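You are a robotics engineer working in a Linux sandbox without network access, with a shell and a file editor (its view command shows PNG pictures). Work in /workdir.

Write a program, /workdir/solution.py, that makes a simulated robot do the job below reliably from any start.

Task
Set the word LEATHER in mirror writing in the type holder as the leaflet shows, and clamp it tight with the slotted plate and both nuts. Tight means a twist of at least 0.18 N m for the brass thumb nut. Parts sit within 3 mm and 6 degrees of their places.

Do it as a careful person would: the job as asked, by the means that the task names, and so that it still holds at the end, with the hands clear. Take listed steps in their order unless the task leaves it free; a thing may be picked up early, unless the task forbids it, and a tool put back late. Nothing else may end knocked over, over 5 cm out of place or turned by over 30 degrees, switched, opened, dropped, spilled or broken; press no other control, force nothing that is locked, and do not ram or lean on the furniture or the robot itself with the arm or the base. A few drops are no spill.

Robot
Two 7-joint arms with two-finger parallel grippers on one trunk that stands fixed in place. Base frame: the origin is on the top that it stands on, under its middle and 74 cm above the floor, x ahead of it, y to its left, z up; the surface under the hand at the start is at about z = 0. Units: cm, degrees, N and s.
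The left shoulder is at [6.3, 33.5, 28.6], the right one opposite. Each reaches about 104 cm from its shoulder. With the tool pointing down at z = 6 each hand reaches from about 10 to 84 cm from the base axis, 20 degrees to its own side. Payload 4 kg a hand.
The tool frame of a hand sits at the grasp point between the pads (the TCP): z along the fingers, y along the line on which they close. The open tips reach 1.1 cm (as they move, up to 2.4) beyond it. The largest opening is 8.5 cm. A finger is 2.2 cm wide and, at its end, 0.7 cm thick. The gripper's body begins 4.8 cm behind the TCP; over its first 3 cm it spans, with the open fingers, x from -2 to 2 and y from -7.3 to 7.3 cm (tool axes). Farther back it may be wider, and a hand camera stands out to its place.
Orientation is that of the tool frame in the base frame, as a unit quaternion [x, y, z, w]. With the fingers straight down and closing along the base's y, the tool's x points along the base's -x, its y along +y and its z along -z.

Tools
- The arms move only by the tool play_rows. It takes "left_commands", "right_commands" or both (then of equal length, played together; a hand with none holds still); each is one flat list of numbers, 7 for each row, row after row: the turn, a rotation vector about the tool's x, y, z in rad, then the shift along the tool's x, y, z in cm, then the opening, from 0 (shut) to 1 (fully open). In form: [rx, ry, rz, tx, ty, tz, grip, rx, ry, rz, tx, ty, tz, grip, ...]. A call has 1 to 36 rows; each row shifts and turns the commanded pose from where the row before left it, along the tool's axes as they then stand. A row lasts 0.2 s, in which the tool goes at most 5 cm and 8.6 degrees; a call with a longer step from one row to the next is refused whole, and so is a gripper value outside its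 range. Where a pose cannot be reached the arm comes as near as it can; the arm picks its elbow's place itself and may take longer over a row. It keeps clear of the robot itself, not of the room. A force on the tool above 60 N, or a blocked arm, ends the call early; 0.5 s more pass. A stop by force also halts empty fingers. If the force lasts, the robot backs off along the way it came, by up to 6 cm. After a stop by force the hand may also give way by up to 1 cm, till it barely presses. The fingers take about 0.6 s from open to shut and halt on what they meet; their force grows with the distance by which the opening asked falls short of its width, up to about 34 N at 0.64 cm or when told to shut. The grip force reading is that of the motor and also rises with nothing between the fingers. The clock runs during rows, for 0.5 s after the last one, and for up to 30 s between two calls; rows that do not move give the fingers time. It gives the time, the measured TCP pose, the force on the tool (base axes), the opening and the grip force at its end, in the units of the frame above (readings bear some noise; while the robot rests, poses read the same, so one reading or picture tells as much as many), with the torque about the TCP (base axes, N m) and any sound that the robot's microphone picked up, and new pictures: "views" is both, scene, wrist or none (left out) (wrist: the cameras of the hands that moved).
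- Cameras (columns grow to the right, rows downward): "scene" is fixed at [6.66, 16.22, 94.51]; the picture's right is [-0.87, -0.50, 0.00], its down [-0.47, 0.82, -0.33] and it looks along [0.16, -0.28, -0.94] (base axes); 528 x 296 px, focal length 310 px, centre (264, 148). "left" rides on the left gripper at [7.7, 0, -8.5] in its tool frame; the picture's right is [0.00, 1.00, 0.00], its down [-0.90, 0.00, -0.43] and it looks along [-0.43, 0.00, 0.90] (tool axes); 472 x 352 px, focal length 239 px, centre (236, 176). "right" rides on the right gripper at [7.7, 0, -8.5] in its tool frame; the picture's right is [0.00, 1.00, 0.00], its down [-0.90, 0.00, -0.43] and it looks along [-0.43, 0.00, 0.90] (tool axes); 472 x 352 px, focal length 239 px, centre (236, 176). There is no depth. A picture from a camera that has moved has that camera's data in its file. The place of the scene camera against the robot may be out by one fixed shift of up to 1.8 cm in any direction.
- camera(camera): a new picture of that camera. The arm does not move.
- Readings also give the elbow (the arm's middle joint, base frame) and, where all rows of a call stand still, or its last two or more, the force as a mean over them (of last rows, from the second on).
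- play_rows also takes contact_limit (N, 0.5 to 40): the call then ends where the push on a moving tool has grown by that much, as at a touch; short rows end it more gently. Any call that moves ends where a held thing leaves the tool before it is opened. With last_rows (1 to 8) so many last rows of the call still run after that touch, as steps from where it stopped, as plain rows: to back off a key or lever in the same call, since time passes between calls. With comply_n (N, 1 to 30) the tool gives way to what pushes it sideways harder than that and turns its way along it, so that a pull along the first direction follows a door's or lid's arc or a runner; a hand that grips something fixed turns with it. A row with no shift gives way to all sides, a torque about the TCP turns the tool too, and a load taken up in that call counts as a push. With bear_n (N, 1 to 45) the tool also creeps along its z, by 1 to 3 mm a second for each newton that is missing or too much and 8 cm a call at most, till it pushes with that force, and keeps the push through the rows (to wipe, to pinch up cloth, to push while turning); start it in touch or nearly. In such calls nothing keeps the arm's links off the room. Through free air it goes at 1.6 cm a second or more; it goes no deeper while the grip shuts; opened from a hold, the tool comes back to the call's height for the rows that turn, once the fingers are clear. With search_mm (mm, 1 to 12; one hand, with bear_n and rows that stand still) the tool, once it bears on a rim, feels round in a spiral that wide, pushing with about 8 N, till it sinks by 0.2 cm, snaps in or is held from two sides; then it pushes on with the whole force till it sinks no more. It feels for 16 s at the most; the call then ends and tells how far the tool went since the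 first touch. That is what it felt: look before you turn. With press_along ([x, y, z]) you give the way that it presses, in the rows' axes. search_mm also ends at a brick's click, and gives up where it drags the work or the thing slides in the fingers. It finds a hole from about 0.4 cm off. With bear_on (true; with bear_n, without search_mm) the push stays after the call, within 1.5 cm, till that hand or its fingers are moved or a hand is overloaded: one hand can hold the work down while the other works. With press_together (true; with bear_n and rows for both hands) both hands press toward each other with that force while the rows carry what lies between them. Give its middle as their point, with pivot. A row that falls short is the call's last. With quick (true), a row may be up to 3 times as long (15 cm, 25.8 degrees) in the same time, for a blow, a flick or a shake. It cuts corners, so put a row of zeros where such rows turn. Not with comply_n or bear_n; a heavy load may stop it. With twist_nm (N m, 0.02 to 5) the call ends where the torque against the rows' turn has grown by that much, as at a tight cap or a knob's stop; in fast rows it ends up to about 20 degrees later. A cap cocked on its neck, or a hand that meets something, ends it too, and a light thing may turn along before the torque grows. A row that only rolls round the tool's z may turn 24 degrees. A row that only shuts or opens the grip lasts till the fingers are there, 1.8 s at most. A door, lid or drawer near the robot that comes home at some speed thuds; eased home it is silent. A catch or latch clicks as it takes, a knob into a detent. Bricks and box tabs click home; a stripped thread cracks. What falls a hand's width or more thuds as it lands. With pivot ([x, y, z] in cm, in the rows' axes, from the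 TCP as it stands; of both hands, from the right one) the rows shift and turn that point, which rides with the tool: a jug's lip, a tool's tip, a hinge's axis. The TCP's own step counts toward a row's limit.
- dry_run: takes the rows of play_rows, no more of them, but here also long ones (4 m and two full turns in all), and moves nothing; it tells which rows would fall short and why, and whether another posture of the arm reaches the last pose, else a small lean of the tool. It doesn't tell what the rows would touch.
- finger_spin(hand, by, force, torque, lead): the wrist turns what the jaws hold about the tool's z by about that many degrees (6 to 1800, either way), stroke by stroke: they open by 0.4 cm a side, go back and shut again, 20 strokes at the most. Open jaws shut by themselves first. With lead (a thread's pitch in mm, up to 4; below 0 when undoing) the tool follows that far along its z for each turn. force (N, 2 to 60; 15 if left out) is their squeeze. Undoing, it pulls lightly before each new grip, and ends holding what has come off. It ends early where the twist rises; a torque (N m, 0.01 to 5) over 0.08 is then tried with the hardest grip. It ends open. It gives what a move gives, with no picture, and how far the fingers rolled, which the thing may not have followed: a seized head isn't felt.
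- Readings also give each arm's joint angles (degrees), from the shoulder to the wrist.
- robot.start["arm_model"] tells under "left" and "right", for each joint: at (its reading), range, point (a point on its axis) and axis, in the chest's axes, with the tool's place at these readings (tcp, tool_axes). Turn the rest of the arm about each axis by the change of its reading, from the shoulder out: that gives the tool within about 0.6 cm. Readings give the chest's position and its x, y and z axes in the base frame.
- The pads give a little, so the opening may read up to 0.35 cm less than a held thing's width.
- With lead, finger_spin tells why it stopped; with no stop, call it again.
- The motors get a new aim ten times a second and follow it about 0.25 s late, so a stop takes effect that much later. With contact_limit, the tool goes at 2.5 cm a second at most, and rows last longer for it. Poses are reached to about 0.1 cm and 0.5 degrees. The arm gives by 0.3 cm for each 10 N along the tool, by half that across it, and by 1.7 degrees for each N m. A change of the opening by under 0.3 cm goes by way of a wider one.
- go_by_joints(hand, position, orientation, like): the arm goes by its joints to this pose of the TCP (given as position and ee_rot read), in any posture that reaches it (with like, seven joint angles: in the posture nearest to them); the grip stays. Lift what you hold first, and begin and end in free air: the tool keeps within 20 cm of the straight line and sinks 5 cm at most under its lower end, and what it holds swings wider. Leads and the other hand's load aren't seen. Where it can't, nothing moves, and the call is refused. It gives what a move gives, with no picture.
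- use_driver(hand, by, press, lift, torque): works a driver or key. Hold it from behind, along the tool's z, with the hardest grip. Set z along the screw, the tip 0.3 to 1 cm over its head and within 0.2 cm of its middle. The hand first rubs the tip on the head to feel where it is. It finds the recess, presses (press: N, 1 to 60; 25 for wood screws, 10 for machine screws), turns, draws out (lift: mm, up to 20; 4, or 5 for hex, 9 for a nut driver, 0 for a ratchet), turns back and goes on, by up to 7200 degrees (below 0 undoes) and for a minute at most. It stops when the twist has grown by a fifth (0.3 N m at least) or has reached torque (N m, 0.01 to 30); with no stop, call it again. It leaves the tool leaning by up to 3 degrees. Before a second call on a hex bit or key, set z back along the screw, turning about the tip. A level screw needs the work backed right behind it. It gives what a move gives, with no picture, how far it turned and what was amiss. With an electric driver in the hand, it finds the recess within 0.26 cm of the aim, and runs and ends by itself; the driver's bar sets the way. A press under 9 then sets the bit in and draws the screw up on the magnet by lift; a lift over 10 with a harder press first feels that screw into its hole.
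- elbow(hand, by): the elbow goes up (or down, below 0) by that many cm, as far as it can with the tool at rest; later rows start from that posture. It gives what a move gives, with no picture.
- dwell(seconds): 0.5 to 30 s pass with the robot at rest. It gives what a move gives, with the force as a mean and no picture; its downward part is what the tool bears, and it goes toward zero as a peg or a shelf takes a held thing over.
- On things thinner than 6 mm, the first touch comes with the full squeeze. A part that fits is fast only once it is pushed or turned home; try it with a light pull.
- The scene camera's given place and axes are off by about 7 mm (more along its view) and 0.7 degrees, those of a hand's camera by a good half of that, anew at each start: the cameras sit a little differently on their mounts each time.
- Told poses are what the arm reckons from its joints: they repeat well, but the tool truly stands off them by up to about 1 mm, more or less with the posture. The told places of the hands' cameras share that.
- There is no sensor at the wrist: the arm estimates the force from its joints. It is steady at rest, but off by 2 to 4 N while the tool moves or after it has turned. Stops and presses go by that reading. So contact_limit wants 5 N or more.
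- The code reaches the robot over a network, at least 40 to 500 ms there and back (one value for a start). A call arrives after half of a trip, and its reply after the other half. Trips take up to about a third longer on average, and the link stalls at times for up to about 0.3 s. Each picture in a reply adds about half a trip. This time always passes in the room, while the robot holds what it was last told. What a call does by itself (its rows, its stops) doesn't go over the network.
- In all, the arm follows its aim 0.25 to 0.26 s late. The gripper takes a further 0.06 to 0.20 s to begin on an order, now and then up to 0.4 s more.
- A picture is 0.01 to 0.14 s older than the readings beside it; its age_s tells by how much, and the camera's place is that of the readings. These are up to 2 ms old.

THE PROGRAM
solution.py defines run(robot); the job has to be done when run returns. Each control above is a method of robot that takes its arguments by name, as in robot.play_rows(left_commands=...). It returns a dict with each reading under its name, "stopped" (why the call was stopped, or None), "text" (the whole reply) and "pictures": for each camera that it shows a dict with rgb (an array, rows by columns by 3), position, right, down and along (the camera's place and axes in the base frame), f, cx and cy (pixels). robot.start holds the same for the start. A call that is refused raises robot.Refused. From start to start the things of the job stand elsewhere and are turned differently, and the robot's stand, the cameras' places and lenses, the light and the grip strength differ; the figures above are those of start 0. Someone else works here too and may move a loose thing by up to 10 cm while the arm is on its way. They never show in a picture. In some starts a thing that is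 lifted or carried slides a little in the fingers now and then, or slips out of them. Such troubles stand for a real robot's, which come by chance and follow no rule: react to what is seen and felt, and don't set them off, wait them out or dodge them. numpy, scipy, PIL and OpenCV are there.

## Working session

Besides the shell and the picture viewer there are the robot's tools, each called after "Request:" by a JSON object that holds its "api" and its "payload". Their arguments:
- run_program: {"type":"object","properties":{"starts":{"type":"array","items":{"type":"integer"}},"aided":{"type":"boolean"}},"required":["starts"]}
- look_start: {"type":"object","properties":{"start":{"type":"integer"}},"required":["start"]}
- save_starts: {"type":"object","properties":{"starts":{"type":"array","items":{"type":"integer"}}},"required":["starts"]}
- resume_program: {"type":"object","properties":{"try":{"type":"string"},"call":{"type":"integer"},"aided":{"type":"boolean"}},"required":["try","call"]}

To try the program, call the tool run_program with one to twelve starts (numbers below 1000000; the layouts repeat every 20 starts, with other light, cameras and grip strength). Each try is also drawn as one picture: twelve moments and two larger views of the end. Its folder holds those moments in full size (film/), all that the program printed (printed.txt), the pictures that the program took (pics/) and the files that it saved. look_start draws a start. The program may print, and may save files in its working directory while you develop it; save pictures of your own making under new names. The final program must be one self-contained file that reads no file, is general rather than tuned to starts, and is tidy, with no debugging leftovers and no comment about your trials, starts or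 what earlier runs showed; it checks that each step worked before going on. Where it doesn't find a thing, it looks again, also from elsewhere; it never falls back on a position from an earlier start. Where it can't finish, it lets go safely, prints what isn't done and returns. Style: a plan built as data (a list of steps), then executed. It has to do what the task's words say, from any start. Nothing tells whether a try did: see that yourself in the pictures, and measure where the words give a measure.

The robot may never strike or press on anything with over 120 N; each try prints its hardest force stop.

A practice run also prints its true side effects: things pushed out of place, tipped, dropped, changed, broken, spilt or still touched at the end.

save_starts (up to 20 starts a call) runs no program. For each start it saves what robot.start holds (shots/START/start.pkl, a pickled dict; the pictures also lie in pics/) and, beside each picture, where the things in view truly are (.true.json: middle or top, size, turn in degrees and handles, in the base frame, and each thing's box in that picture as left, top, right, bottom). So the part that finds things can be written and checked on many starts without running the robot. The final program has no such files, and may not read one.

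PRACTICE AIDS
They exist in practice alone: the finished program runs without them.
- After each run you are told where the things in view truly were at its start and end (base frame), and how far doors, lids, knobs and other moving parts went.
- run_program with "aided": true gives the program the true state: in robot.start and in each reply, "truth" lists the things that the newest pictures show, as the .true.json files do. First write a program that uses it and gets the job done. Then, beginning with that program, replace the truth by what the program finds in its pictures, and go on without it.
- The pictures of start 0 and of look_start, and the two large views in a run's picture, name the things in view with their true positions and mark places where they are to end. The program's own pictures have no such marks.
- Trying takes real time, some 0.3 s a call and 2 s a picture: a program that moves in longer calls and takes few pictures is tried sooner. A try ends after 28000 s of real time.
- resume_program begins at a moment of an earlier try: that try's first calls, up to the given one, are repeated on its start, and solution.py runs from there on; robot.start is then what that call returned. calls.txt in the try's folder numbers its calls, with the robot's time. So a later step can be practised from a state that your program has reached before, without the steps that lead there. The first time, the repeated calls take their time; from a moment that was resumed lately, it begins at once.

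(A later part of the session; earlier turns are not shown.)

```bash
cd /workdir; ls; wc -l src/*; grep -n "word_in_doubt\|self.barred" src/*
```

```text
dev
pics
runs
shots
solution.py
src
start0
  158 src/a_geometry.py
  144 src/b_shapes.py
  485 src/c_vision.py
  174 src/d_arm.py
  405 src/e_bench.py
  226 src/f_grasp.py
  283 src/g_job.py
   83 src/z_log.py
 1958 total
src/e_bench.py:34:        self.barred, self.used_places = [], []
src/e_bench.py:76:                     for other in self.barred)
src/e_bench.py:115:        self.barred.append(goal)
src/e_bench.py:118:        self.barred.pop()
src/g_job.py:97:        bench.word_in_doubt |= seat.kind != NUT
src/g_job.py:146:    if direct and bench.word_in_doubt:
src/g_job.py:147:        bench.word_in_doubt = False
src/g_job.py:255:        bench.word_in_doubt |= PLATE_SEAT not in bench.placed and not lost.clear_of(bench.placed_boxes(), 7)
```

```bash
cd /workdir; sed -i 's/^        self.barred, self.used_places = \[\], \[\]$/        self.barred, self.used_places = [], []\n        self.word_in_doubt = False/' src/e_bench.py; cat src/a_geometry.py src/b_shapes.py
```

```text
"""Set LEATHER in mirror writing in the type holder; clamp it with the plate and both nuts.

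Units are cm and degrees. A pose is a 4 x 4 matrix. The holder's frame has X along the word
toward its first letter, Y away from the red bar and Z up; a type that is set has the same axes.
"""
from collections import Counter
from contextlib import suppress
from copy import copy
from dataclasses import dataclass
from functools import cached_property, lru_cache
from itertools import combinations, product
from operator import itemgetter

import cv2
import numpy as np
from numpy.linalg import inv, norm
from scipy.sparse.csgraph import dijkstra
from scipy.spatial.transform import Rotation


# ------------------------------------------------------------------------------- geometry

def turn(x=0, y=0, z=0):
    """The pose that is turned by this rotation vector."""
    pose = np.eye(4)
    pose[:3, :3] = cv2.Rodrigues(np.radians([x, y, z]))[0]
    return pose


def shift(x=0, y=0, z=0):
    pose = np.eye(4)
    pose[:3, 3] = x, y, z
    return pose


def nudge(six):
    return shift(*six[:3]) @ turn(*six[3:6])


def flat(x, y, z=0, yaw=0):
    return shift(x, y, z) @ turn(z=yaw)


def angles(pose):
    return Rotation.from_matrix(pose[:3, :3]).as_rotvec(degrees=True)


def wrap(angle, period=360):
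    return (angle + period / 2) % period - period / 2


def heading(pose):
    return np.degrees(np.arctan2(pose[1, 0], pose[0, 0]))


def lean(pose):
    return np.degrees(np.arccos(np.clip(pose[2, 2], -1, 1)))


def levelled(pose):
    """The pose without a slope or a height that is too small to tell from pictures."""
    if abs(pose[2, 0]) > 0.02 or lean(pose) > 5:
        return pose
    return flat(*pose[:2, 3], pose[2, 3] * (pose[2, 3] > 0.25), heading(pose))


def put(pose, points):
    """Points given in the pose's frame, in the frame that the pose is given in."""
    return np.asarray(points, float) @ pose[:3, :3].T + pose[:3, 3]


def apart(a, b):
    """The level distance between two points."""
    return norm(np.asarray(a)[:2] - np.asarray(b)[:2])


SIGNS = np.array(list(product((-1, 1), repeat=3)), float)


@dataclass
class Box:
    pose: np.ndarray
    half: np.ndarray

    def at(self, pose):
        return Box(pose @ self.pose, self.half)

    def corners(self, margin=0.0):
        return put(self.pose, SIGNS * (self.half + margin))

    def distance(self, points):
        """Signed distance from the surface."""
        out = abs((points - self.pose[:3, 3]) @ self.pose[:3, :3]) - self.half
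        return norm(np.maximum(out, 0), axis=-1) + np.minimum(out.max(-1), 0)

    def entry(self, eye, points, margin=0.0):
        """Where the rays from the eye enter the box: 1 at the points, inf where they miss."""
        back = inv(self.pose)
        start = put(back, eye)
        rays = put(back, points) - start + 1e-9
        a, b = (-self.half - margin - start) / rays, (self.half + margin - start) / rays
        near, far = np.minimum(a, b).max(-1), np.maximum(a, b).min(-1)
        return np.where((near < far) & (far > 0), near, np.inf)


def box(x, y, z):
    """A box from its span along each axis; a single number spans both sides of zero."""
    spans = np.array([s if np.ndim(s) else (-s, s) for s in (x, y, z)], float)
    return Box(shift(*spans.mean(1)), abs(spans[:, 1] - spans[:, 0]) / 2)


def drum(radius, low, high):
    """An upright twelve-sided prism, as boxes."""
    return [box(radius, 0.27 * radius, (low, high)).at(turn(z=a)) for a in range(0, 180, 30)]


def surface(boxes, spacing):
    """Points all over the boxes."""
    points = []
    for one in boxes:
        counts = np.ceil(2 * one.half / spacing).astype(int) + 1
        lattice = np.array(list(product(*[np.linspace(-1, 1, n) for n in counts])))
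        points.append(put(one.pose, lattice[abs(lattice).max(1) == 1] * one.half))
    return np.vstack(points)


def clearance(points, boxes):
    return min((one.distance(points).min() for one in boxes), default=np.inf)


def line(a, b, spacing=0.3):
    """Points along a straight edge, each followed by the edge's direction."""
    a, b = np.array(a, float), np.array(b, float)
    length = norm(b - a)
    count = int(np.clip(length / spacing, 2, 30))
    share = (np.arange(count) + 1) / (count + 1)
    return np.c_[a + share[:, None] * (b - a), np.tile((b - a) / length, (count, 1))]


def circle(centre, radius, count):
    a = np.arange(count) * 2 * np.pi / count
    return np.c_[centre + radius * np.c_[np.cos(a), np.sin(a), 0 * a], -np.sin(a), np.cos(a), 0 * a]


def silhouette(boxes, eye, spacing=0.3):
    """Edge points on the outline that the boxes together show to the eye."""
    edges = []
    for one in boxes:
        local, corners = put(inv(one.pose), eye), one.corners()
        for i, j in combinations(range(8), 2):
            shared = SIGNS[i] == SIGNS[j]
            if shared.sum() == 2 and (local * SIGNS[i] > one.half)[shared].sum() == 1:
                edge = line(corners[i], corners[j], spacing)
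                for other in boxes:
                    if other is not one:
                        edge = edge[np.isinf(other.entry(eye, edge[:, :3], 0.03))]
                edges.append(edge)
    return np.vstack(edges)


# --------------------------------------------------------------------------------- shapes

WORD = "LEATHER"
NUT, PLATE = "nut", "plate"
SPOT, STRANGER = "brass not yet read", "brass that cannot be read"

# For each letter: the width of its type, and its mirrored strokes on a square from -1 to 1.
FONT = {
    "L": (1.2, [[(1, 1), (1, -1), (-1, -1)]]),
    "E": (1.3, [[(-1, 1), (1, 1), (1, -1), (-1, -1)], [(1, 0), (-0.6, 0)]]),
    "A": (1.7, [[(-1, -1), (0, 1), (1, -1)], [(-0.6, -0.4), (0.6, -0.4)]]),
    "T": (1.4, [[(-1, 1), (1, 1)], [(0, 1), (0, -1)]]),
    "H": (1.6, [[(-1, -1), (-1, 1)], [(1, -1), (1, 1)], [(-1, 0), (1, 0)]]),
    "R": (1.5, [[(1, -1), (1, 1), (-0.5, 1), (-1, 0.7), (-1, 0.35), (-0.5, 0.04), (1, 0.04)],
                [(0.1, 0.04), (-1, -1)]]),
    "M": (2.0, [[(-1, -1), (-1, 1), (0, -0.4), (1, 1), (1, -1)]]),
    "V": (1.8, [[(-1, 1), (0, -1), (1, 1)]]),
}
PERIOD = {**dict.fromkeys(FONT, 360), "H": 180, PLATE: 180, NUT: 15}
TYPE_HEIGHT, RELIEF = 2.8, 0.15
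NUT_RADIUS, NUT_HEIGHT, NUT_BORE, NUT_BOSS = 1.245, 1.1, 0.315, 0.3
PLATE_HEIGHT, PLATE_BORE, SLOT = 0.5, 0.37, (5.2, 0.99)
PLATE_RAILS = [box(SLOT[0], (s, 2 * s), (0, PLATE_HEIGHT)) for s in (-1, 1)]

HOLDER_HEIGHT, POCKET_FLOOR, POCKET_END = 2.23, 1.6, 5.14
STUD_X, STUD_HEIGHT = 8.6, 3.8
HOLDER = [box(10.5, 2.4, (0, HOLDER_HEIGHT)), box(12.7, 1.2, (0, 0.4))]
RED_BAR = box(5, (-3.6, -2.4), (0, 1.5))
STUDS = [box(0.3, 0.3, (0, STUD_HEIGHT)).at(shift(x)) for x in (STUD_X, -STUD_X)]
BOARD = box(11.2, 5, (0, 1))
PLATE_REST = [box(7.5, 2.6, (0, 0.5))] + [box((5.5 * s, 7.5 * s), 2.7, (0, 1.8)) for s in (-1, 1)]
MAST = drum(4.8, 0, 8) + [box((-12, 7), 2.7, (9.5, 13)), box(1.8, 1.8, (0, 100))]
COLUMN = box(5, 5, (0, 34))
# Kept free, in the holder's frame: the side of the wall on the right, and the table's far left.
BOUNDS = [box((45, 90), 90, (0, 150)), box((-90, -45), 90, (0, 30))]

WIDE_OPEN = 8.5
DOWN = turn(y=180)
CAMERA = shift(7.69, 0, -8.48) @ turn(z=90) @ turn(x=-25.5)


@lru_cache(None)
def solids(kind):
    """A part as boxes in its own frame, which lies in the middle of its underside."""
    if kind == PLATE:
        return [box(10, 2, (0, PLATE_HEIGHT))]
    if kind == NUT:
        return drum(NUT_RADIUS, NUT_BOSS, NUT_HEIGHT) + [box(0.6, 0.6, (0, NUT_BOSS))]
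    if kind in (SPOT, STRANGER):
        return [box(1.4, 1.4, (0, TYPE_HEIGHT))]
    half = FONT[kind][0] / 2
    return [box(half, 0.9, (0.6, 2.7)), box(half, 1.2, (0, 0.6))]


@dataclass(eq=False)
class Part:
    """A loose thing. A rough one is known by its outline alone, so its letter is a guess."""
    kind: str
    pose: np.ndarray
    seen_from: float = np.inf
    rough: bool = False

    @property
    def middle(self):
        return put(self.pose, solids(self.kind)[0].pose[:3, 3])

    @property
    def fallen(self):
        return self.kind != PLATE and lean(self.pose) > 12

    def boxes(self):
        return [one.at(self.pose) for one in solids(self.kind)]

    def corners(self):
        return np.vstack([one.corners() for one in self.boxes()])

    def clear_of(self, boxes, gap):
        return clearance(surface(self.boxes(), 0.5), boxes) > gap


def tips(opening):
    """How far the finger tips reach beyond the TCP."""
    return np.sqrt(5.68 ** 2 - (opening / 2 - 0.544) ** 2) - 3.2


def finger_boxes(opening):
    tip, inner = tips(opening), opening / 2
    layers = [(1.1, 0.75, 0, 3.8), (0.8, 1.35, 0.3, 3.8), (1.9, 1.45, 3.5, 7), (1.4, 3.3, 4.0, 7)]
    return [box(half, (side * inner, side * (inner + thick)), (tip - high, tip - low))
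            for half, thick, low, high in layers for side in (-1, 1)]


@lru_cache(None)
def hand_points(opening):
    """Points all over the fingers, the knuckles, the camera and the wrist."""
    fingers = finger_boxes(opening)
    body = [box(2, 6.4 + opening / 9, (-9, -4.5)), box((3, 9.5), 2.2, (-12, -8))]
    wrist = [circle((0, 0, -z), 3.6 + z / 30, 12)[:, :3] for z in np.arange(7.5, 32, 2.5)]
    return np.vstack([surface(fingers[:4], 0.6), surface(fingers[4:], 1.5), surface(body, 2.5), *wrist])


def holder_outline(eye):
    body, bar = silhouette(HOLDER, eye), silhouette([RED_BAR], eye)
    return np.vstack([body[RED_BAR.entry(eye, body[:, :3], 0.1) > 1],
                      bar[HOLDER[0].entry(eye, bar[:, :3], -0.02) > 1]])


def plate_outline(eye):
    (x, y), z = SLOT, PLATE_HEIGHT
    edges = [silhouette(solids(PLATE), eye)]
    for s in (-1, 1):
        edges += [line((-x, s * y, z), (x, s * y, z)), line((s * x, -y, z), (s * x, y, z), 0.15),
                  circle((s * STUD_X, 0, z), PLATE_BORE, 16)]
    return np.vstack(edges)


def nut_outline(eye):
    near, far, mouth = (NUT_HEIGHT, NUT_BOSS, NUT_HEIGHT) if eye[2] > 0 else (NUT_BOSS, NUT_HEIGHT, 0)
    rim = circle((0, 0, near), NUT_RADIUS, 36)
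    rim[rim[:, :2] @ eye[:2] > 1.5 * NUT_RADIUS ** 2, 2] = far
    return np.vstack([rim, circle((0, 0, mouth), NUT_BORE, 20)])


def grid(half_x, half_y, step):
    nx, ny = int(half_x / step), int(half_y / step)
    x, y = np.meshgrid(np.arange(-nx, nx + 1) * step, np.arange(-ny, ny + 1) * step)
    return np.dstack([x, y, 0 * x])


def ink(kind, points, blur):
    """From 0 to 1: how bright the top of a type or nut is at these points."""
    if kind == NUT:
        return 0.5 + 0.5 * np.tanh((norm(points, axis=-1) - NUT_BORE) / blur)
    width, strokes = FONT[kind]
    inside = []
    for stroke in strokes:
        knots = np.array(stroke) * (width / 2 - 0.243, 0.624)
        for a, b in zip(knots, knots[1:]):
            way, off = (b - a) / norm(b - a), points[..., :2] - (a + b) / 2
            inside.append(np.minimum(norm(b - a) / 2 + 0.125 - abs(off @ way),
                                     0.133 - abs(off @ (way[1], -way[0]))))
    return 0.5 + 0.5 * np.tanh(np.max(inside, axis=0) / blur)
```

```bash
cd /workdir; cat src/e_bench.py
```

```text
# ------------------------------------------------------------------------------ the bench

# Tool places for looking over the table: x, y, z, the way the camera faces, and its lift.
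OVERVIEWS = [
    [(35, 10, 38, 270, 0), (36, 0, 38, 180, 0), (30, -10, 38, 90, 0), (28, -10, 38, 10, 15),
     (34, 12, 38, 0, 15)],
    [(36, 26, 34, 0, 0), (38, -16, 34, 0, 0), (30, 22, 34, 90, 0), (24, 0, 34, 180, 0),
     (30, -16, 34, 250, 0)],
]
# Tool places for measuring the holder: X, Y, Z in its frame, and the way the camera faces.
HOLDER_VIEWS = [(-4, 2, 18, 0), (0, -7, 24, 70), (-2, 0, 11, 90), (4, -2, 18, 180), (2, 0, 11, 270)]
# Where a thing lies beside the tool when it is looked at closely.
NEAR_VIEWS = [(1.5, 5), (1.5, -5)]
PLATE_VIEWS = [(3, 6), (3, -6)]
CROSS_VIEWS = [(9, 0), (-4, 0)]
SIDE_VIEWS = [(2, -11), (7.5, 0), (2, 11), (-8, 0)]
SPARE_VIEWS = [(7, 6), (7, -6), (-5, 7), (-5, -7), (5, 14), (5, -14)]
FREE_HEIGHT = 5.2
LEVEL = (0.3, 0.3, 0.01, 0.01, 0.01)
AROUND = [(0, 0, 0)] + list(circle((0, 0, 0), 0.3, 6)[:, :3])


class Bench:
    """What is known of the things on the table, and how the arms get about among them."""

    def __init__(self, robot):
        self.robot = robot
        self.arm, self.idle = Arm(robot, "left"), Arm(robot, "right")
        self.holder = self.board = None
        self.leaflet, self.rest, self.loose, self.placed = [], [], [], {}
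        self.overviews, self.last_views, self.taken_from = [], [], None
        self.barred, self.used_places = [], []
        self.word_in_doubt = False

    # ---- room to move

    def bounds(self):
        return [] if self.holder is None else [one.at(self.holder) for one in BOUNDS]

    def tall_things(self):
        columns = [COLUMN.at(shift(*arm.foot[:2])) for arm in (self.arm, self.idle)]
        return MAST + columns + self.bounds() + self.leaflet

    def placed_boxes(self, but=None):
        return [one.at(self.holder) for part in self.placed.values() if part.kind != but
                for one in part.boxes()]

    def fixtures(self):
        holder = [one.at(self.holder) for one in HOLDER + STUDS + [RED_BAR]]
        return holder + self.rest + [self.board] * bool(self.board)

    def low_things(self, but=None):
        loose = [one for part in self.loose if part is not but for one in part.boxes()]
        return self.fixtures() + self.placed_boxes() + loose

    def things_near(self, part):
        return [one for one in self.low_things(part) + MAST if one.distance(part.middle) < 14]

    def spare_room(self, arm, joints, drift=0):
        """How much room the arm's links have beyond what they need, if the elbow may drift so far."""
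        other = self.idle if arm is self.arm else self.arm
        links, wall = arm.links(joints), self.bounds()[:1]
        return min(clearance(links, MAST + self.leaflet), clearance(links[:20], MAST) - 7,
                   clearance(links, wall) - 2, clearance(links[9], wall) - 6 - drift,
                   norm(links[:, None] - other.parked_links, axis=2).min() - 13)

    def posture(self, arm, pose, drift=2):
        return next((joints for joints in arm.postures(pose)
                     if self.spare_room(arm, joints, drift) > 0), None)

    def effort(self, arm, pose, bulk):
        """How far the joints must turn to come down on this pose: inf if the arm cannot."""
        column = np.vstack([put(shift(z=z) @ pose, bulk) for z in (0, 3.5, 7)])
        barred = any(abs(pose - other)[:3, 3].max() < 1 and abs(pose - other)[:3, :3].max() < 0.15
                     for other in self.barred)
        if barred or clearance(column, self.tall_things()) < 0.4:
            return np.inf
        low, high = self.posture(arm, pose), self.posture(arm, shift(z=7) @ pose)
        return np.inf if low is None or high is None else abs(low - arm.joints).max()

    def way_clear(self, start, end):
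        arm, bulk = self.arm, self.arm.bulk()
        way = np.linspace(start, end, int(abs(end - start).max() / 3) + 3)
        points = np.vstack([put(arm.chain(joints)[0], bulk) for joints in way[1:]])
        low = points[points[:, 2] < FREE_HEIGHT]
        if len(low) and (low[:, 2].min() < TYPE_HEIGHT + 0.4 or not arm.load
                         or clearance(low, self.low_things()) < 1.5):
            return False
        least = min(self.spare_room(arm, arm.joints) - 0.3, 0)
        return (clearance(points, self.tall_things()) > 0.25
                and all(self.spare_room(arm, joints) > least for joints in way[:-1]))

    def hop(self, goal):
        """Swing the tool over this pose, as low as the way is clear. Gives whether it could."""
        arm = self.arm
        for height in [3.8, 5.5] * bool(arm.load) + [6.5, 9, 13, 20, 30, 40]:
            start, end = arm.raised(arm.aim, height), arm.raised(goal, height)
            first, last = arm.solve(start, arm.joints), self.posture(arm, end, 0)
            if first is None or last is None or not self.way_clear(first, last):
                continue
            arm.move(arm.raised(arm.aim, min(height, 13)))
            with suppress(self.robot.Refused):
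                if start[2, 3] > arm.aim[2, 3] + 1:
                    arm.swing(start, first)
                arm.swing(end, last)
                return True
        return False

    def travel(self, goal):
        """Bring the tool over this pose, by way of the table's middle if need be."""
        hub = flat(34, 4 * self.arm.side, 36, 130 * self.arm.side) @ DOWN
        leave, come = (shift(*(hub - pose)[:3, 3] / 2) @ pose for pose in (self.arm.aim, goal))
        detours = (self.hop(via) and self.hop(goal) for via in (come, leave, hub, come))
        self.barred.append(goal)
        if not self.hop(goal) and not any(detours):
            raise Trouble(f"the {self.arm.hand} arm has no clear way")
        self.barred.pop()

    def route(self, start, end):
        """The corners of a way between two points that keeps over bare table as far as it can."""
        stops = put(self.holder @ shift(y=5), grid(24, 16, 4).reshape(-1, 3))
        reach = norm((stops - self.arm.foot)[:, :2], axis=1)
        room = np.min([one.distance(stops + (0, 0, 10)) for one in self.tall_things()], axis=0)
        stops = np.vstack([start, end, stops[(room > 8) & (reach > 30) & (reach < 72)]]) * (1, 1, 0)
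        ways = np.linspace(stops[:, None], stops, 12)
        length, risk = norm(ways[-1] - ways[0], axis=2), 1
        for harm, boxes in ((5, self.fixtures()), (5, [part.boxes()[0] for part in self.loose]),
                            (10, self.placed_boxes())):
            over = np.any([one.distance(ways + (0, 0, 1.5)) < 3 for one in boxes + MAST[:1]], axis=0)
            risk += harm * over.mean(0)
        _, onward = dijkstra(6 + length * (risk + length / 80), indices=1, return_predecessors=True)
        corners = [onward[0]]
        while corners[-1] != 1:
            corners.append(onward[corners[-1]])
        return stops[corners[:-1]]

    def carry(self, goal):
        """Bring the held part over this pose of the tool, round other things rather than over them."""
        arm = self.arm
        corners, last = self.route(arm.aim[:3, 3], goal[:3, 3]), self.posture(arm, goal)
        for index, corner in enumerate(corners if last is not None else []):
            tool = arm.chain(arm.joints + (last - arm.joints) / (len(corners) - index))[0]
            self.hop(shift(*corner - put(tool, arm.load.middle)) @ tool)
        self.travel(goal)

    def use(self, arm):
        """Make this arm the working one, and park the other."""
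        if arm is not self.arm:
            self.travel(self.arm.park)
            self.arm, self.idle = arm, self.arm
        if arm.holder is None:
            self.calibrate()
        self.holder = arm.holder

    # ---- looking

    def look_from(self, pose):
        self.travel(pose)
        self.arm.move(pose)
        self.arm.grip(WIDE_OPEN)
        return self.arm.look()

    def look_over(self, places):
        side = self.arm.side
        poses = [flat(x, y * side, z, yaw * side) @ turn(y=-lift) @ DOWN for x, y, z, yaw, lift in places]
        return [self.look_from(pose) for pose in poses
                if self.effort(self.arm, pose, hand_points(WIDE_OPEN)) < np.inf]

    def look_at(self, point, offsets=NEAR_VIEWS, height=9.5):
        """At least two pictures of a point, with the hand turned as little as will do."""
        for spare, lift, arm in product(([], SPARE_VIEWS), (0, 6), (self.arm, self.idle)):
            for yaw in sorted(range(-180, 180, 20), key=abs):
                above = flat(*point[:2], point[2] + height + lift, heading(arm.aim @ DOWN) + yaw) @ DOWN
                poses = [above @ shift(-x, -y) for x, y in offsets + spare]
                poses = [pose for pose in poses if pose[0, 3] > 2
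                         and self.effort(arm, pose, hand_points(WIDE_OPEN)) < 250][:len(offsets)]
                if len(poses) >= max(2, len(offsets) - 1):
                    self.use(arm)
                    return [self.masked(self.look_from(pose)) for pose in poses]
        return []

    def masked(self, view):
        """The view without the brass that is printed on the leaflet or already in the holder."""
        view.blank(view.brass, self.placed_boxes(PLATE) + self.leaflet, 0.25)
        return view

    def calibrate(self, views=()):
        """Measure the holder and the camera's mount together, from all round."""
        arm, views = self.arm, list(views)
        for x, y, z, yaw in HOLDER_VIEWS:
            poses = [self.holder @ flat(x * arm.side, y + out, z, 90 + yaw * arm.side) @ DOWN
                     for out in (0, 4, 8)]
            poses = [pose for pose in poses if self.effort(arm, pose, hand_points(WIDE_OPEN)) < np.inf]
            views += [self.look_from(pose) for pose in poses[:1]]
        holder, share = fit_outline(views, holder_outline, self.holder, (1, 1, 0.03, 0.03, 0.03, 3),
                                    (20, 14, 10, 6, 4, 3, 2, 1.5, 1.5), 0.4)
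        if share < 0.6:
            arm.camera.mount = np.eye(4)
            raise Trouble("the pictures of the holder do not agree")
        ring = put(holder, circle((0, 0, 0), 1, 60)[:, :3] * (15, 6, 0))
        hues = [view.at(view.hue, ring)[view.at(view.clear, ring) > 0.99] for view in views]
        arm.camera.table_hue = np.median(np.vstack(hues), axis=0)
        self.holder = arm.holder = flat(*holder[:2, 3], 0, heading(holder))
        return views

    def sight_holder(self, views, hide=()):
        """The holder's pose as the arm reckons it in the posture of these pictures."""
        views = [view.without(self.placed_boxes() + list(hide)) for view in views]
        pose, share = fit_outline(views, holder_outline, self.holder,
                                  (0.05, 0.05, 0.02, 0.01, 0.01, 0.2), (4, 2.5, 2, 1.5))
        return pose if share > 0.5 and apart(pose[:3, 3], self.holder[:3, 3]) < 0.35 else self.holder

    # ---- knowing where things are

    def on_holder(self, point):
        return HOLDER[0].at(self.holder).distance(np.r_[point[:2], 0.5]) < 0

    def on_board(self, point):
        return bool(self.board) and self.board.distance(np.r_[point[:2], 0.5]) < 0

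    def floor_at(self, point):
        """About the height at which a part would stand at this point."""
        if self.on_holder(point):
            return 3.0 if PLATE_SEAT in self.placed else 1.9
        return 0.7 * self.on_board(point)

    def read(self, view, point):
        """The standing type or flat nut that the view shows toward this point, or None."""
        def at(height):
            return view.eye + (point - view.eye) * (height - view.eye[2]) / (point[2] - view.eye[2])

        floor = self.floor_at(at(self.floor_at(point) + 1))
        x, y, _ = at(floor + 0.8)
        return (read_nut(view, np.r_[x, y, floor + NUT_HEIGHT], 1.2)
                or read_type(view, np.r_[x, y, floor + TYPE_HEIGHT], 1.4))

    def enter(self, part):
        """List a part, unless what stands there has been seen from nearer by."""
        twins = [other for other in self.loose if (other.kind == PLATE) == (part.kind == PLATE)
                 and apart(other.middle, part.middle) < {PLATE: np.inf, SPOT: 2}.get(other.kind, 1.2)]
        if all(other.kind == SPOT or other.seen_from > part.seen_from for other in twins):
            self.loose = [other for other in self.loose if other not in twins] + [part]
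            if part.kind == PLATE and abs(part.pose[2, 3] - 1.4) < 0.6 and lean(part.pose) < 2:
                stand = flat(*part.middle[:2], 0, heading(part.pose))
                if not self.floor_at(part.middle):
                    self.rest = [one.at(stand) for one in PLATE_REST]

    def note(self, view):
        """List the brass in a picture that the parts known so far do not explain."""
        def known(limit):
            return [one for part in self.loose if part.kind not in (SPOT, PLATE)
                    and part.seen_from < limit * norm(view.eye - part.middle) for one in part.boxes()]

        for point in brass_spots(view, known(1.2)):
            if norm(point - view.eye) < min(30, 1.35 * view.eye[2]) and view.shows(point, 1.3):
                part = self.read(view, point)
                if part:
                    self.enter(part)
        for point in brass_spots(view, known(np.inf)):
            listed = any(apart(point, part.middle) < (2.5 if part.kind == SPOT else 1.5)
                         for part in self.loose if part.kind != PLATE)
            if not listed and point[0] > -5 and apart(point, self.holder[:3, 3]) < 44:
                self.loose.append(Part(SPOT, flat(*point[:2], self.floor_at(point))))

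    def take_stock(self, views):
        self.overviews += views
        for view in sorted(views, key=lambda view: view.eye[2]):
            self.board = self.board or find_board(view, self.holder[:3, 3])
        for view in views:
            self.note(self.masked(view))
            if PLATE_SEAT not in self.placed and not any(part.kind == PLATE for part in self.loose):
                plate = find_plate(view, [one.at(self.holder) for one in HOLDER])
                if plate:
                    self.enter(plate)

    def settled(self, views, part):
        """The part measured from all views, with its slope kept, or None."""
        if part.kind == PLATE:
            views = [view.without(self.placed_boxes()) for view in views]
            pose = refit(views, part, (0.1, 0.1, 0.05, 0.01, 0.01, 1), [(0, 0, 0.05)])
        else:
            sight = (part.middle - views[0].eye) / (part.middle[2] - views[0].eye[2])
            pose = refit(views, part, (0.5, 0.5, 0.5, 0.01, 0.01, 8), np.outer((-0.6, 0, 0.6, 1.2), sight))
        return None if pose is None else Part(part.kind, levelled(pose), 0.0)

    def examine_plate(self, thing):
        views = self.look_at(thing.middle, PLATE_VIEWS, 16)
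        plate = views and PLATE_SEAT.near(thing, self.holder) and self.settled(views, thing)
        if not plate:
            views += self.look_at(thing.middle, CROSS_VIEWS, 16)
            steel = [one.at(self.holder) for one in HOLDER + STUDS] + self.tall_things()
            plate = views and find_sloping_plate(views, thing.middle, steel)
            self.neighbours(thing, views)
        return plate, views

    def neighbours(self, thing, views):
        """The boxes of the brass parts round a thing. Those that are gone count as unread again."""
        boxes = self.placed_boxes(PLATE)
        for part in self.loose:
            if part is thing or part.kind in (SPOT, STRANGER, PLATE) or apart(part.middle, thing.middle) > 6:
                continue
            fits = [part.pose if part.rough else refit([view], part, (*LEVEL, 5), AROUND)
                    for view in views if view.shows(part.middle)]
            poses = [pose for pose in fits if pose is not None]
            if poses and len(poses) >= len(fits) / 2:
                part.pose = poses[0]
                boxes += part.boxes()
            else:
                part.kind, part.seen_from = SPOT, np.inf
        return boxes

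    def confirmed(self, part, view, views, others):
        """A reading from one view measured from all, unless it is one of the other parts."""
        if part and clearance(part.middle, others) > 0:
            also = [other for other in views if other is not view and other.shows(part.middle)]
            return self.settled([view] + also, part)
        return None

    def examine_brass(self, thing):
        point, views, sightings = thing.middle, [], []
        for offsets in (NEAR_VIEWS, SIDE_VIEWS):
            fresh = self.look_at(point, offsets)
            views += fresh
            part = fresh and thing.seen_from <= 1 and not thing.rough and self.settled(fresh, thing)
            if part and apart(part.middle, point) < 0.4 and self.floor_at(point):
                return part, views
            others = self.neighbours(thing, views)
            for view in fresh:
                spots = brass_spots(view, others, point[2])
                spot = min(spots + [point + (3, 0, 0)], key=lambda spot: apart(spot, point))
                seen = apart(spot, point) < 2.8
                sightings += [(view, spot)] * bool(seen)
                part = self.confirmed(self.read(view, spot if seen else point), view, fresh, others)
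                if part:
                    return part, views
            if not sightings:
                return None, views
        stranger = Part(STRANGER, flat(*sightings[0][1][:2], self.floor_at(point)))
        return len(sightings) > 2 and self.make_out(sightings, views, others) or stranger, views

    def make_out(self, sightings, views, others):
        """The part that is not where a standing one would be, from its brass in several views."""
        rays = [(spot - view.eye) / norm(spot - view.eye) for view, spot in sightings]
        centre, miss = meeting([view.eye for view, _ in sightings], rays)
        if miss > 2 or not -0.5 < centre[2] < 7:
            return None
        part = fit_fallen([view.without(others) for view, _ in sightings], centre,
                          [seat.kind for seat in SEATS if seat not in self.placed], self.fixtures())
        if not part or part.fallen:
            return part
        for view in views:
            reading = (read_nut(view, put(part.pose, (0, 0, NUT_HEIGHT)), 0.8)
                       or read_type(view, put(part.pose, (0, 0, TYPE_HEIGHT)), 0.8))
            reading = self.confirmed(reading, view, views[:2], others)
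            if reading:
                return reading
        return None if self.on_board(centre) and part.kind != NUT else part

    def examine(self, thing):
        """Look closely where a thing was, and list what is there now."""
        point = thing.middle
        part, views = self.examine_plate(thing) if thing.kind == PLATE else self.examine_brass(thing)
        self.loose = [other for other in self.loose if other is not thing
                      and (other.kind != SPOT or apart(other.middle, point) > 4)]
        self.last_views = views
        for other in self.loose:
            other.seen_from = max(other.seen_from, 1.0)
        if part:
            self.enter(part)
        for view in views:
            self.note(view)
        return part

    def urgency(self, part, kind):
        """From 0 up, how soon a part should be seen to when one of this kind is wanted, or None."""
        if (part.kind == PLATE and kind != PLATE) or part.kind == STRANGER:
            return None
        if self.on_holder(part.middle):
            x, _, z = put(inv(self.holder), part.middle)
            return 30 + x - 2 * z
        reasons = (part.kind == kind and not part.rough, part.rough and kind != PLATE,
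                   part.kind == SPOT and kind != PLATE, part.seen_from > 1 and kind in FONT)
        return next((100 * rank + apart(part.middle, self.arm.aim[:3, 3])
                     for rank, reason in enumerate(reasons, 1) if reason), None)

    def find(self, kind):
        """A freshly measured part: one astray on the holder, one of this kind, or one that may be."""
        for places in OVERVIEWS + [None]:
            for _ in range(15):
                ranks = [(self.urgency(part, kind), part) for part in self.loose]
                ranks = [rank for rank in ranks if rank[0] is not None]
                if not ranks:
                    break
                part = self.examine(min(ranks, key=itemgetter(0))[1])
                if part and self.urgency(part, kind) is not None:
                    return part
            if places:
                self.loose = [part for part in self.loose if part.kind not in (SPOT, STRANGER)]
                self.take_stock(self.look_over(places))
                if kind == PLATE:
                    self.enter(Part(PLATE, self.holder))
        self.use(self.idle)
        self.loose = [Part(SPOT, part.pose) for part in self.loose if part.kind != PLATE]
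        raise Trouble(f"no {kind} is to be seen")
```

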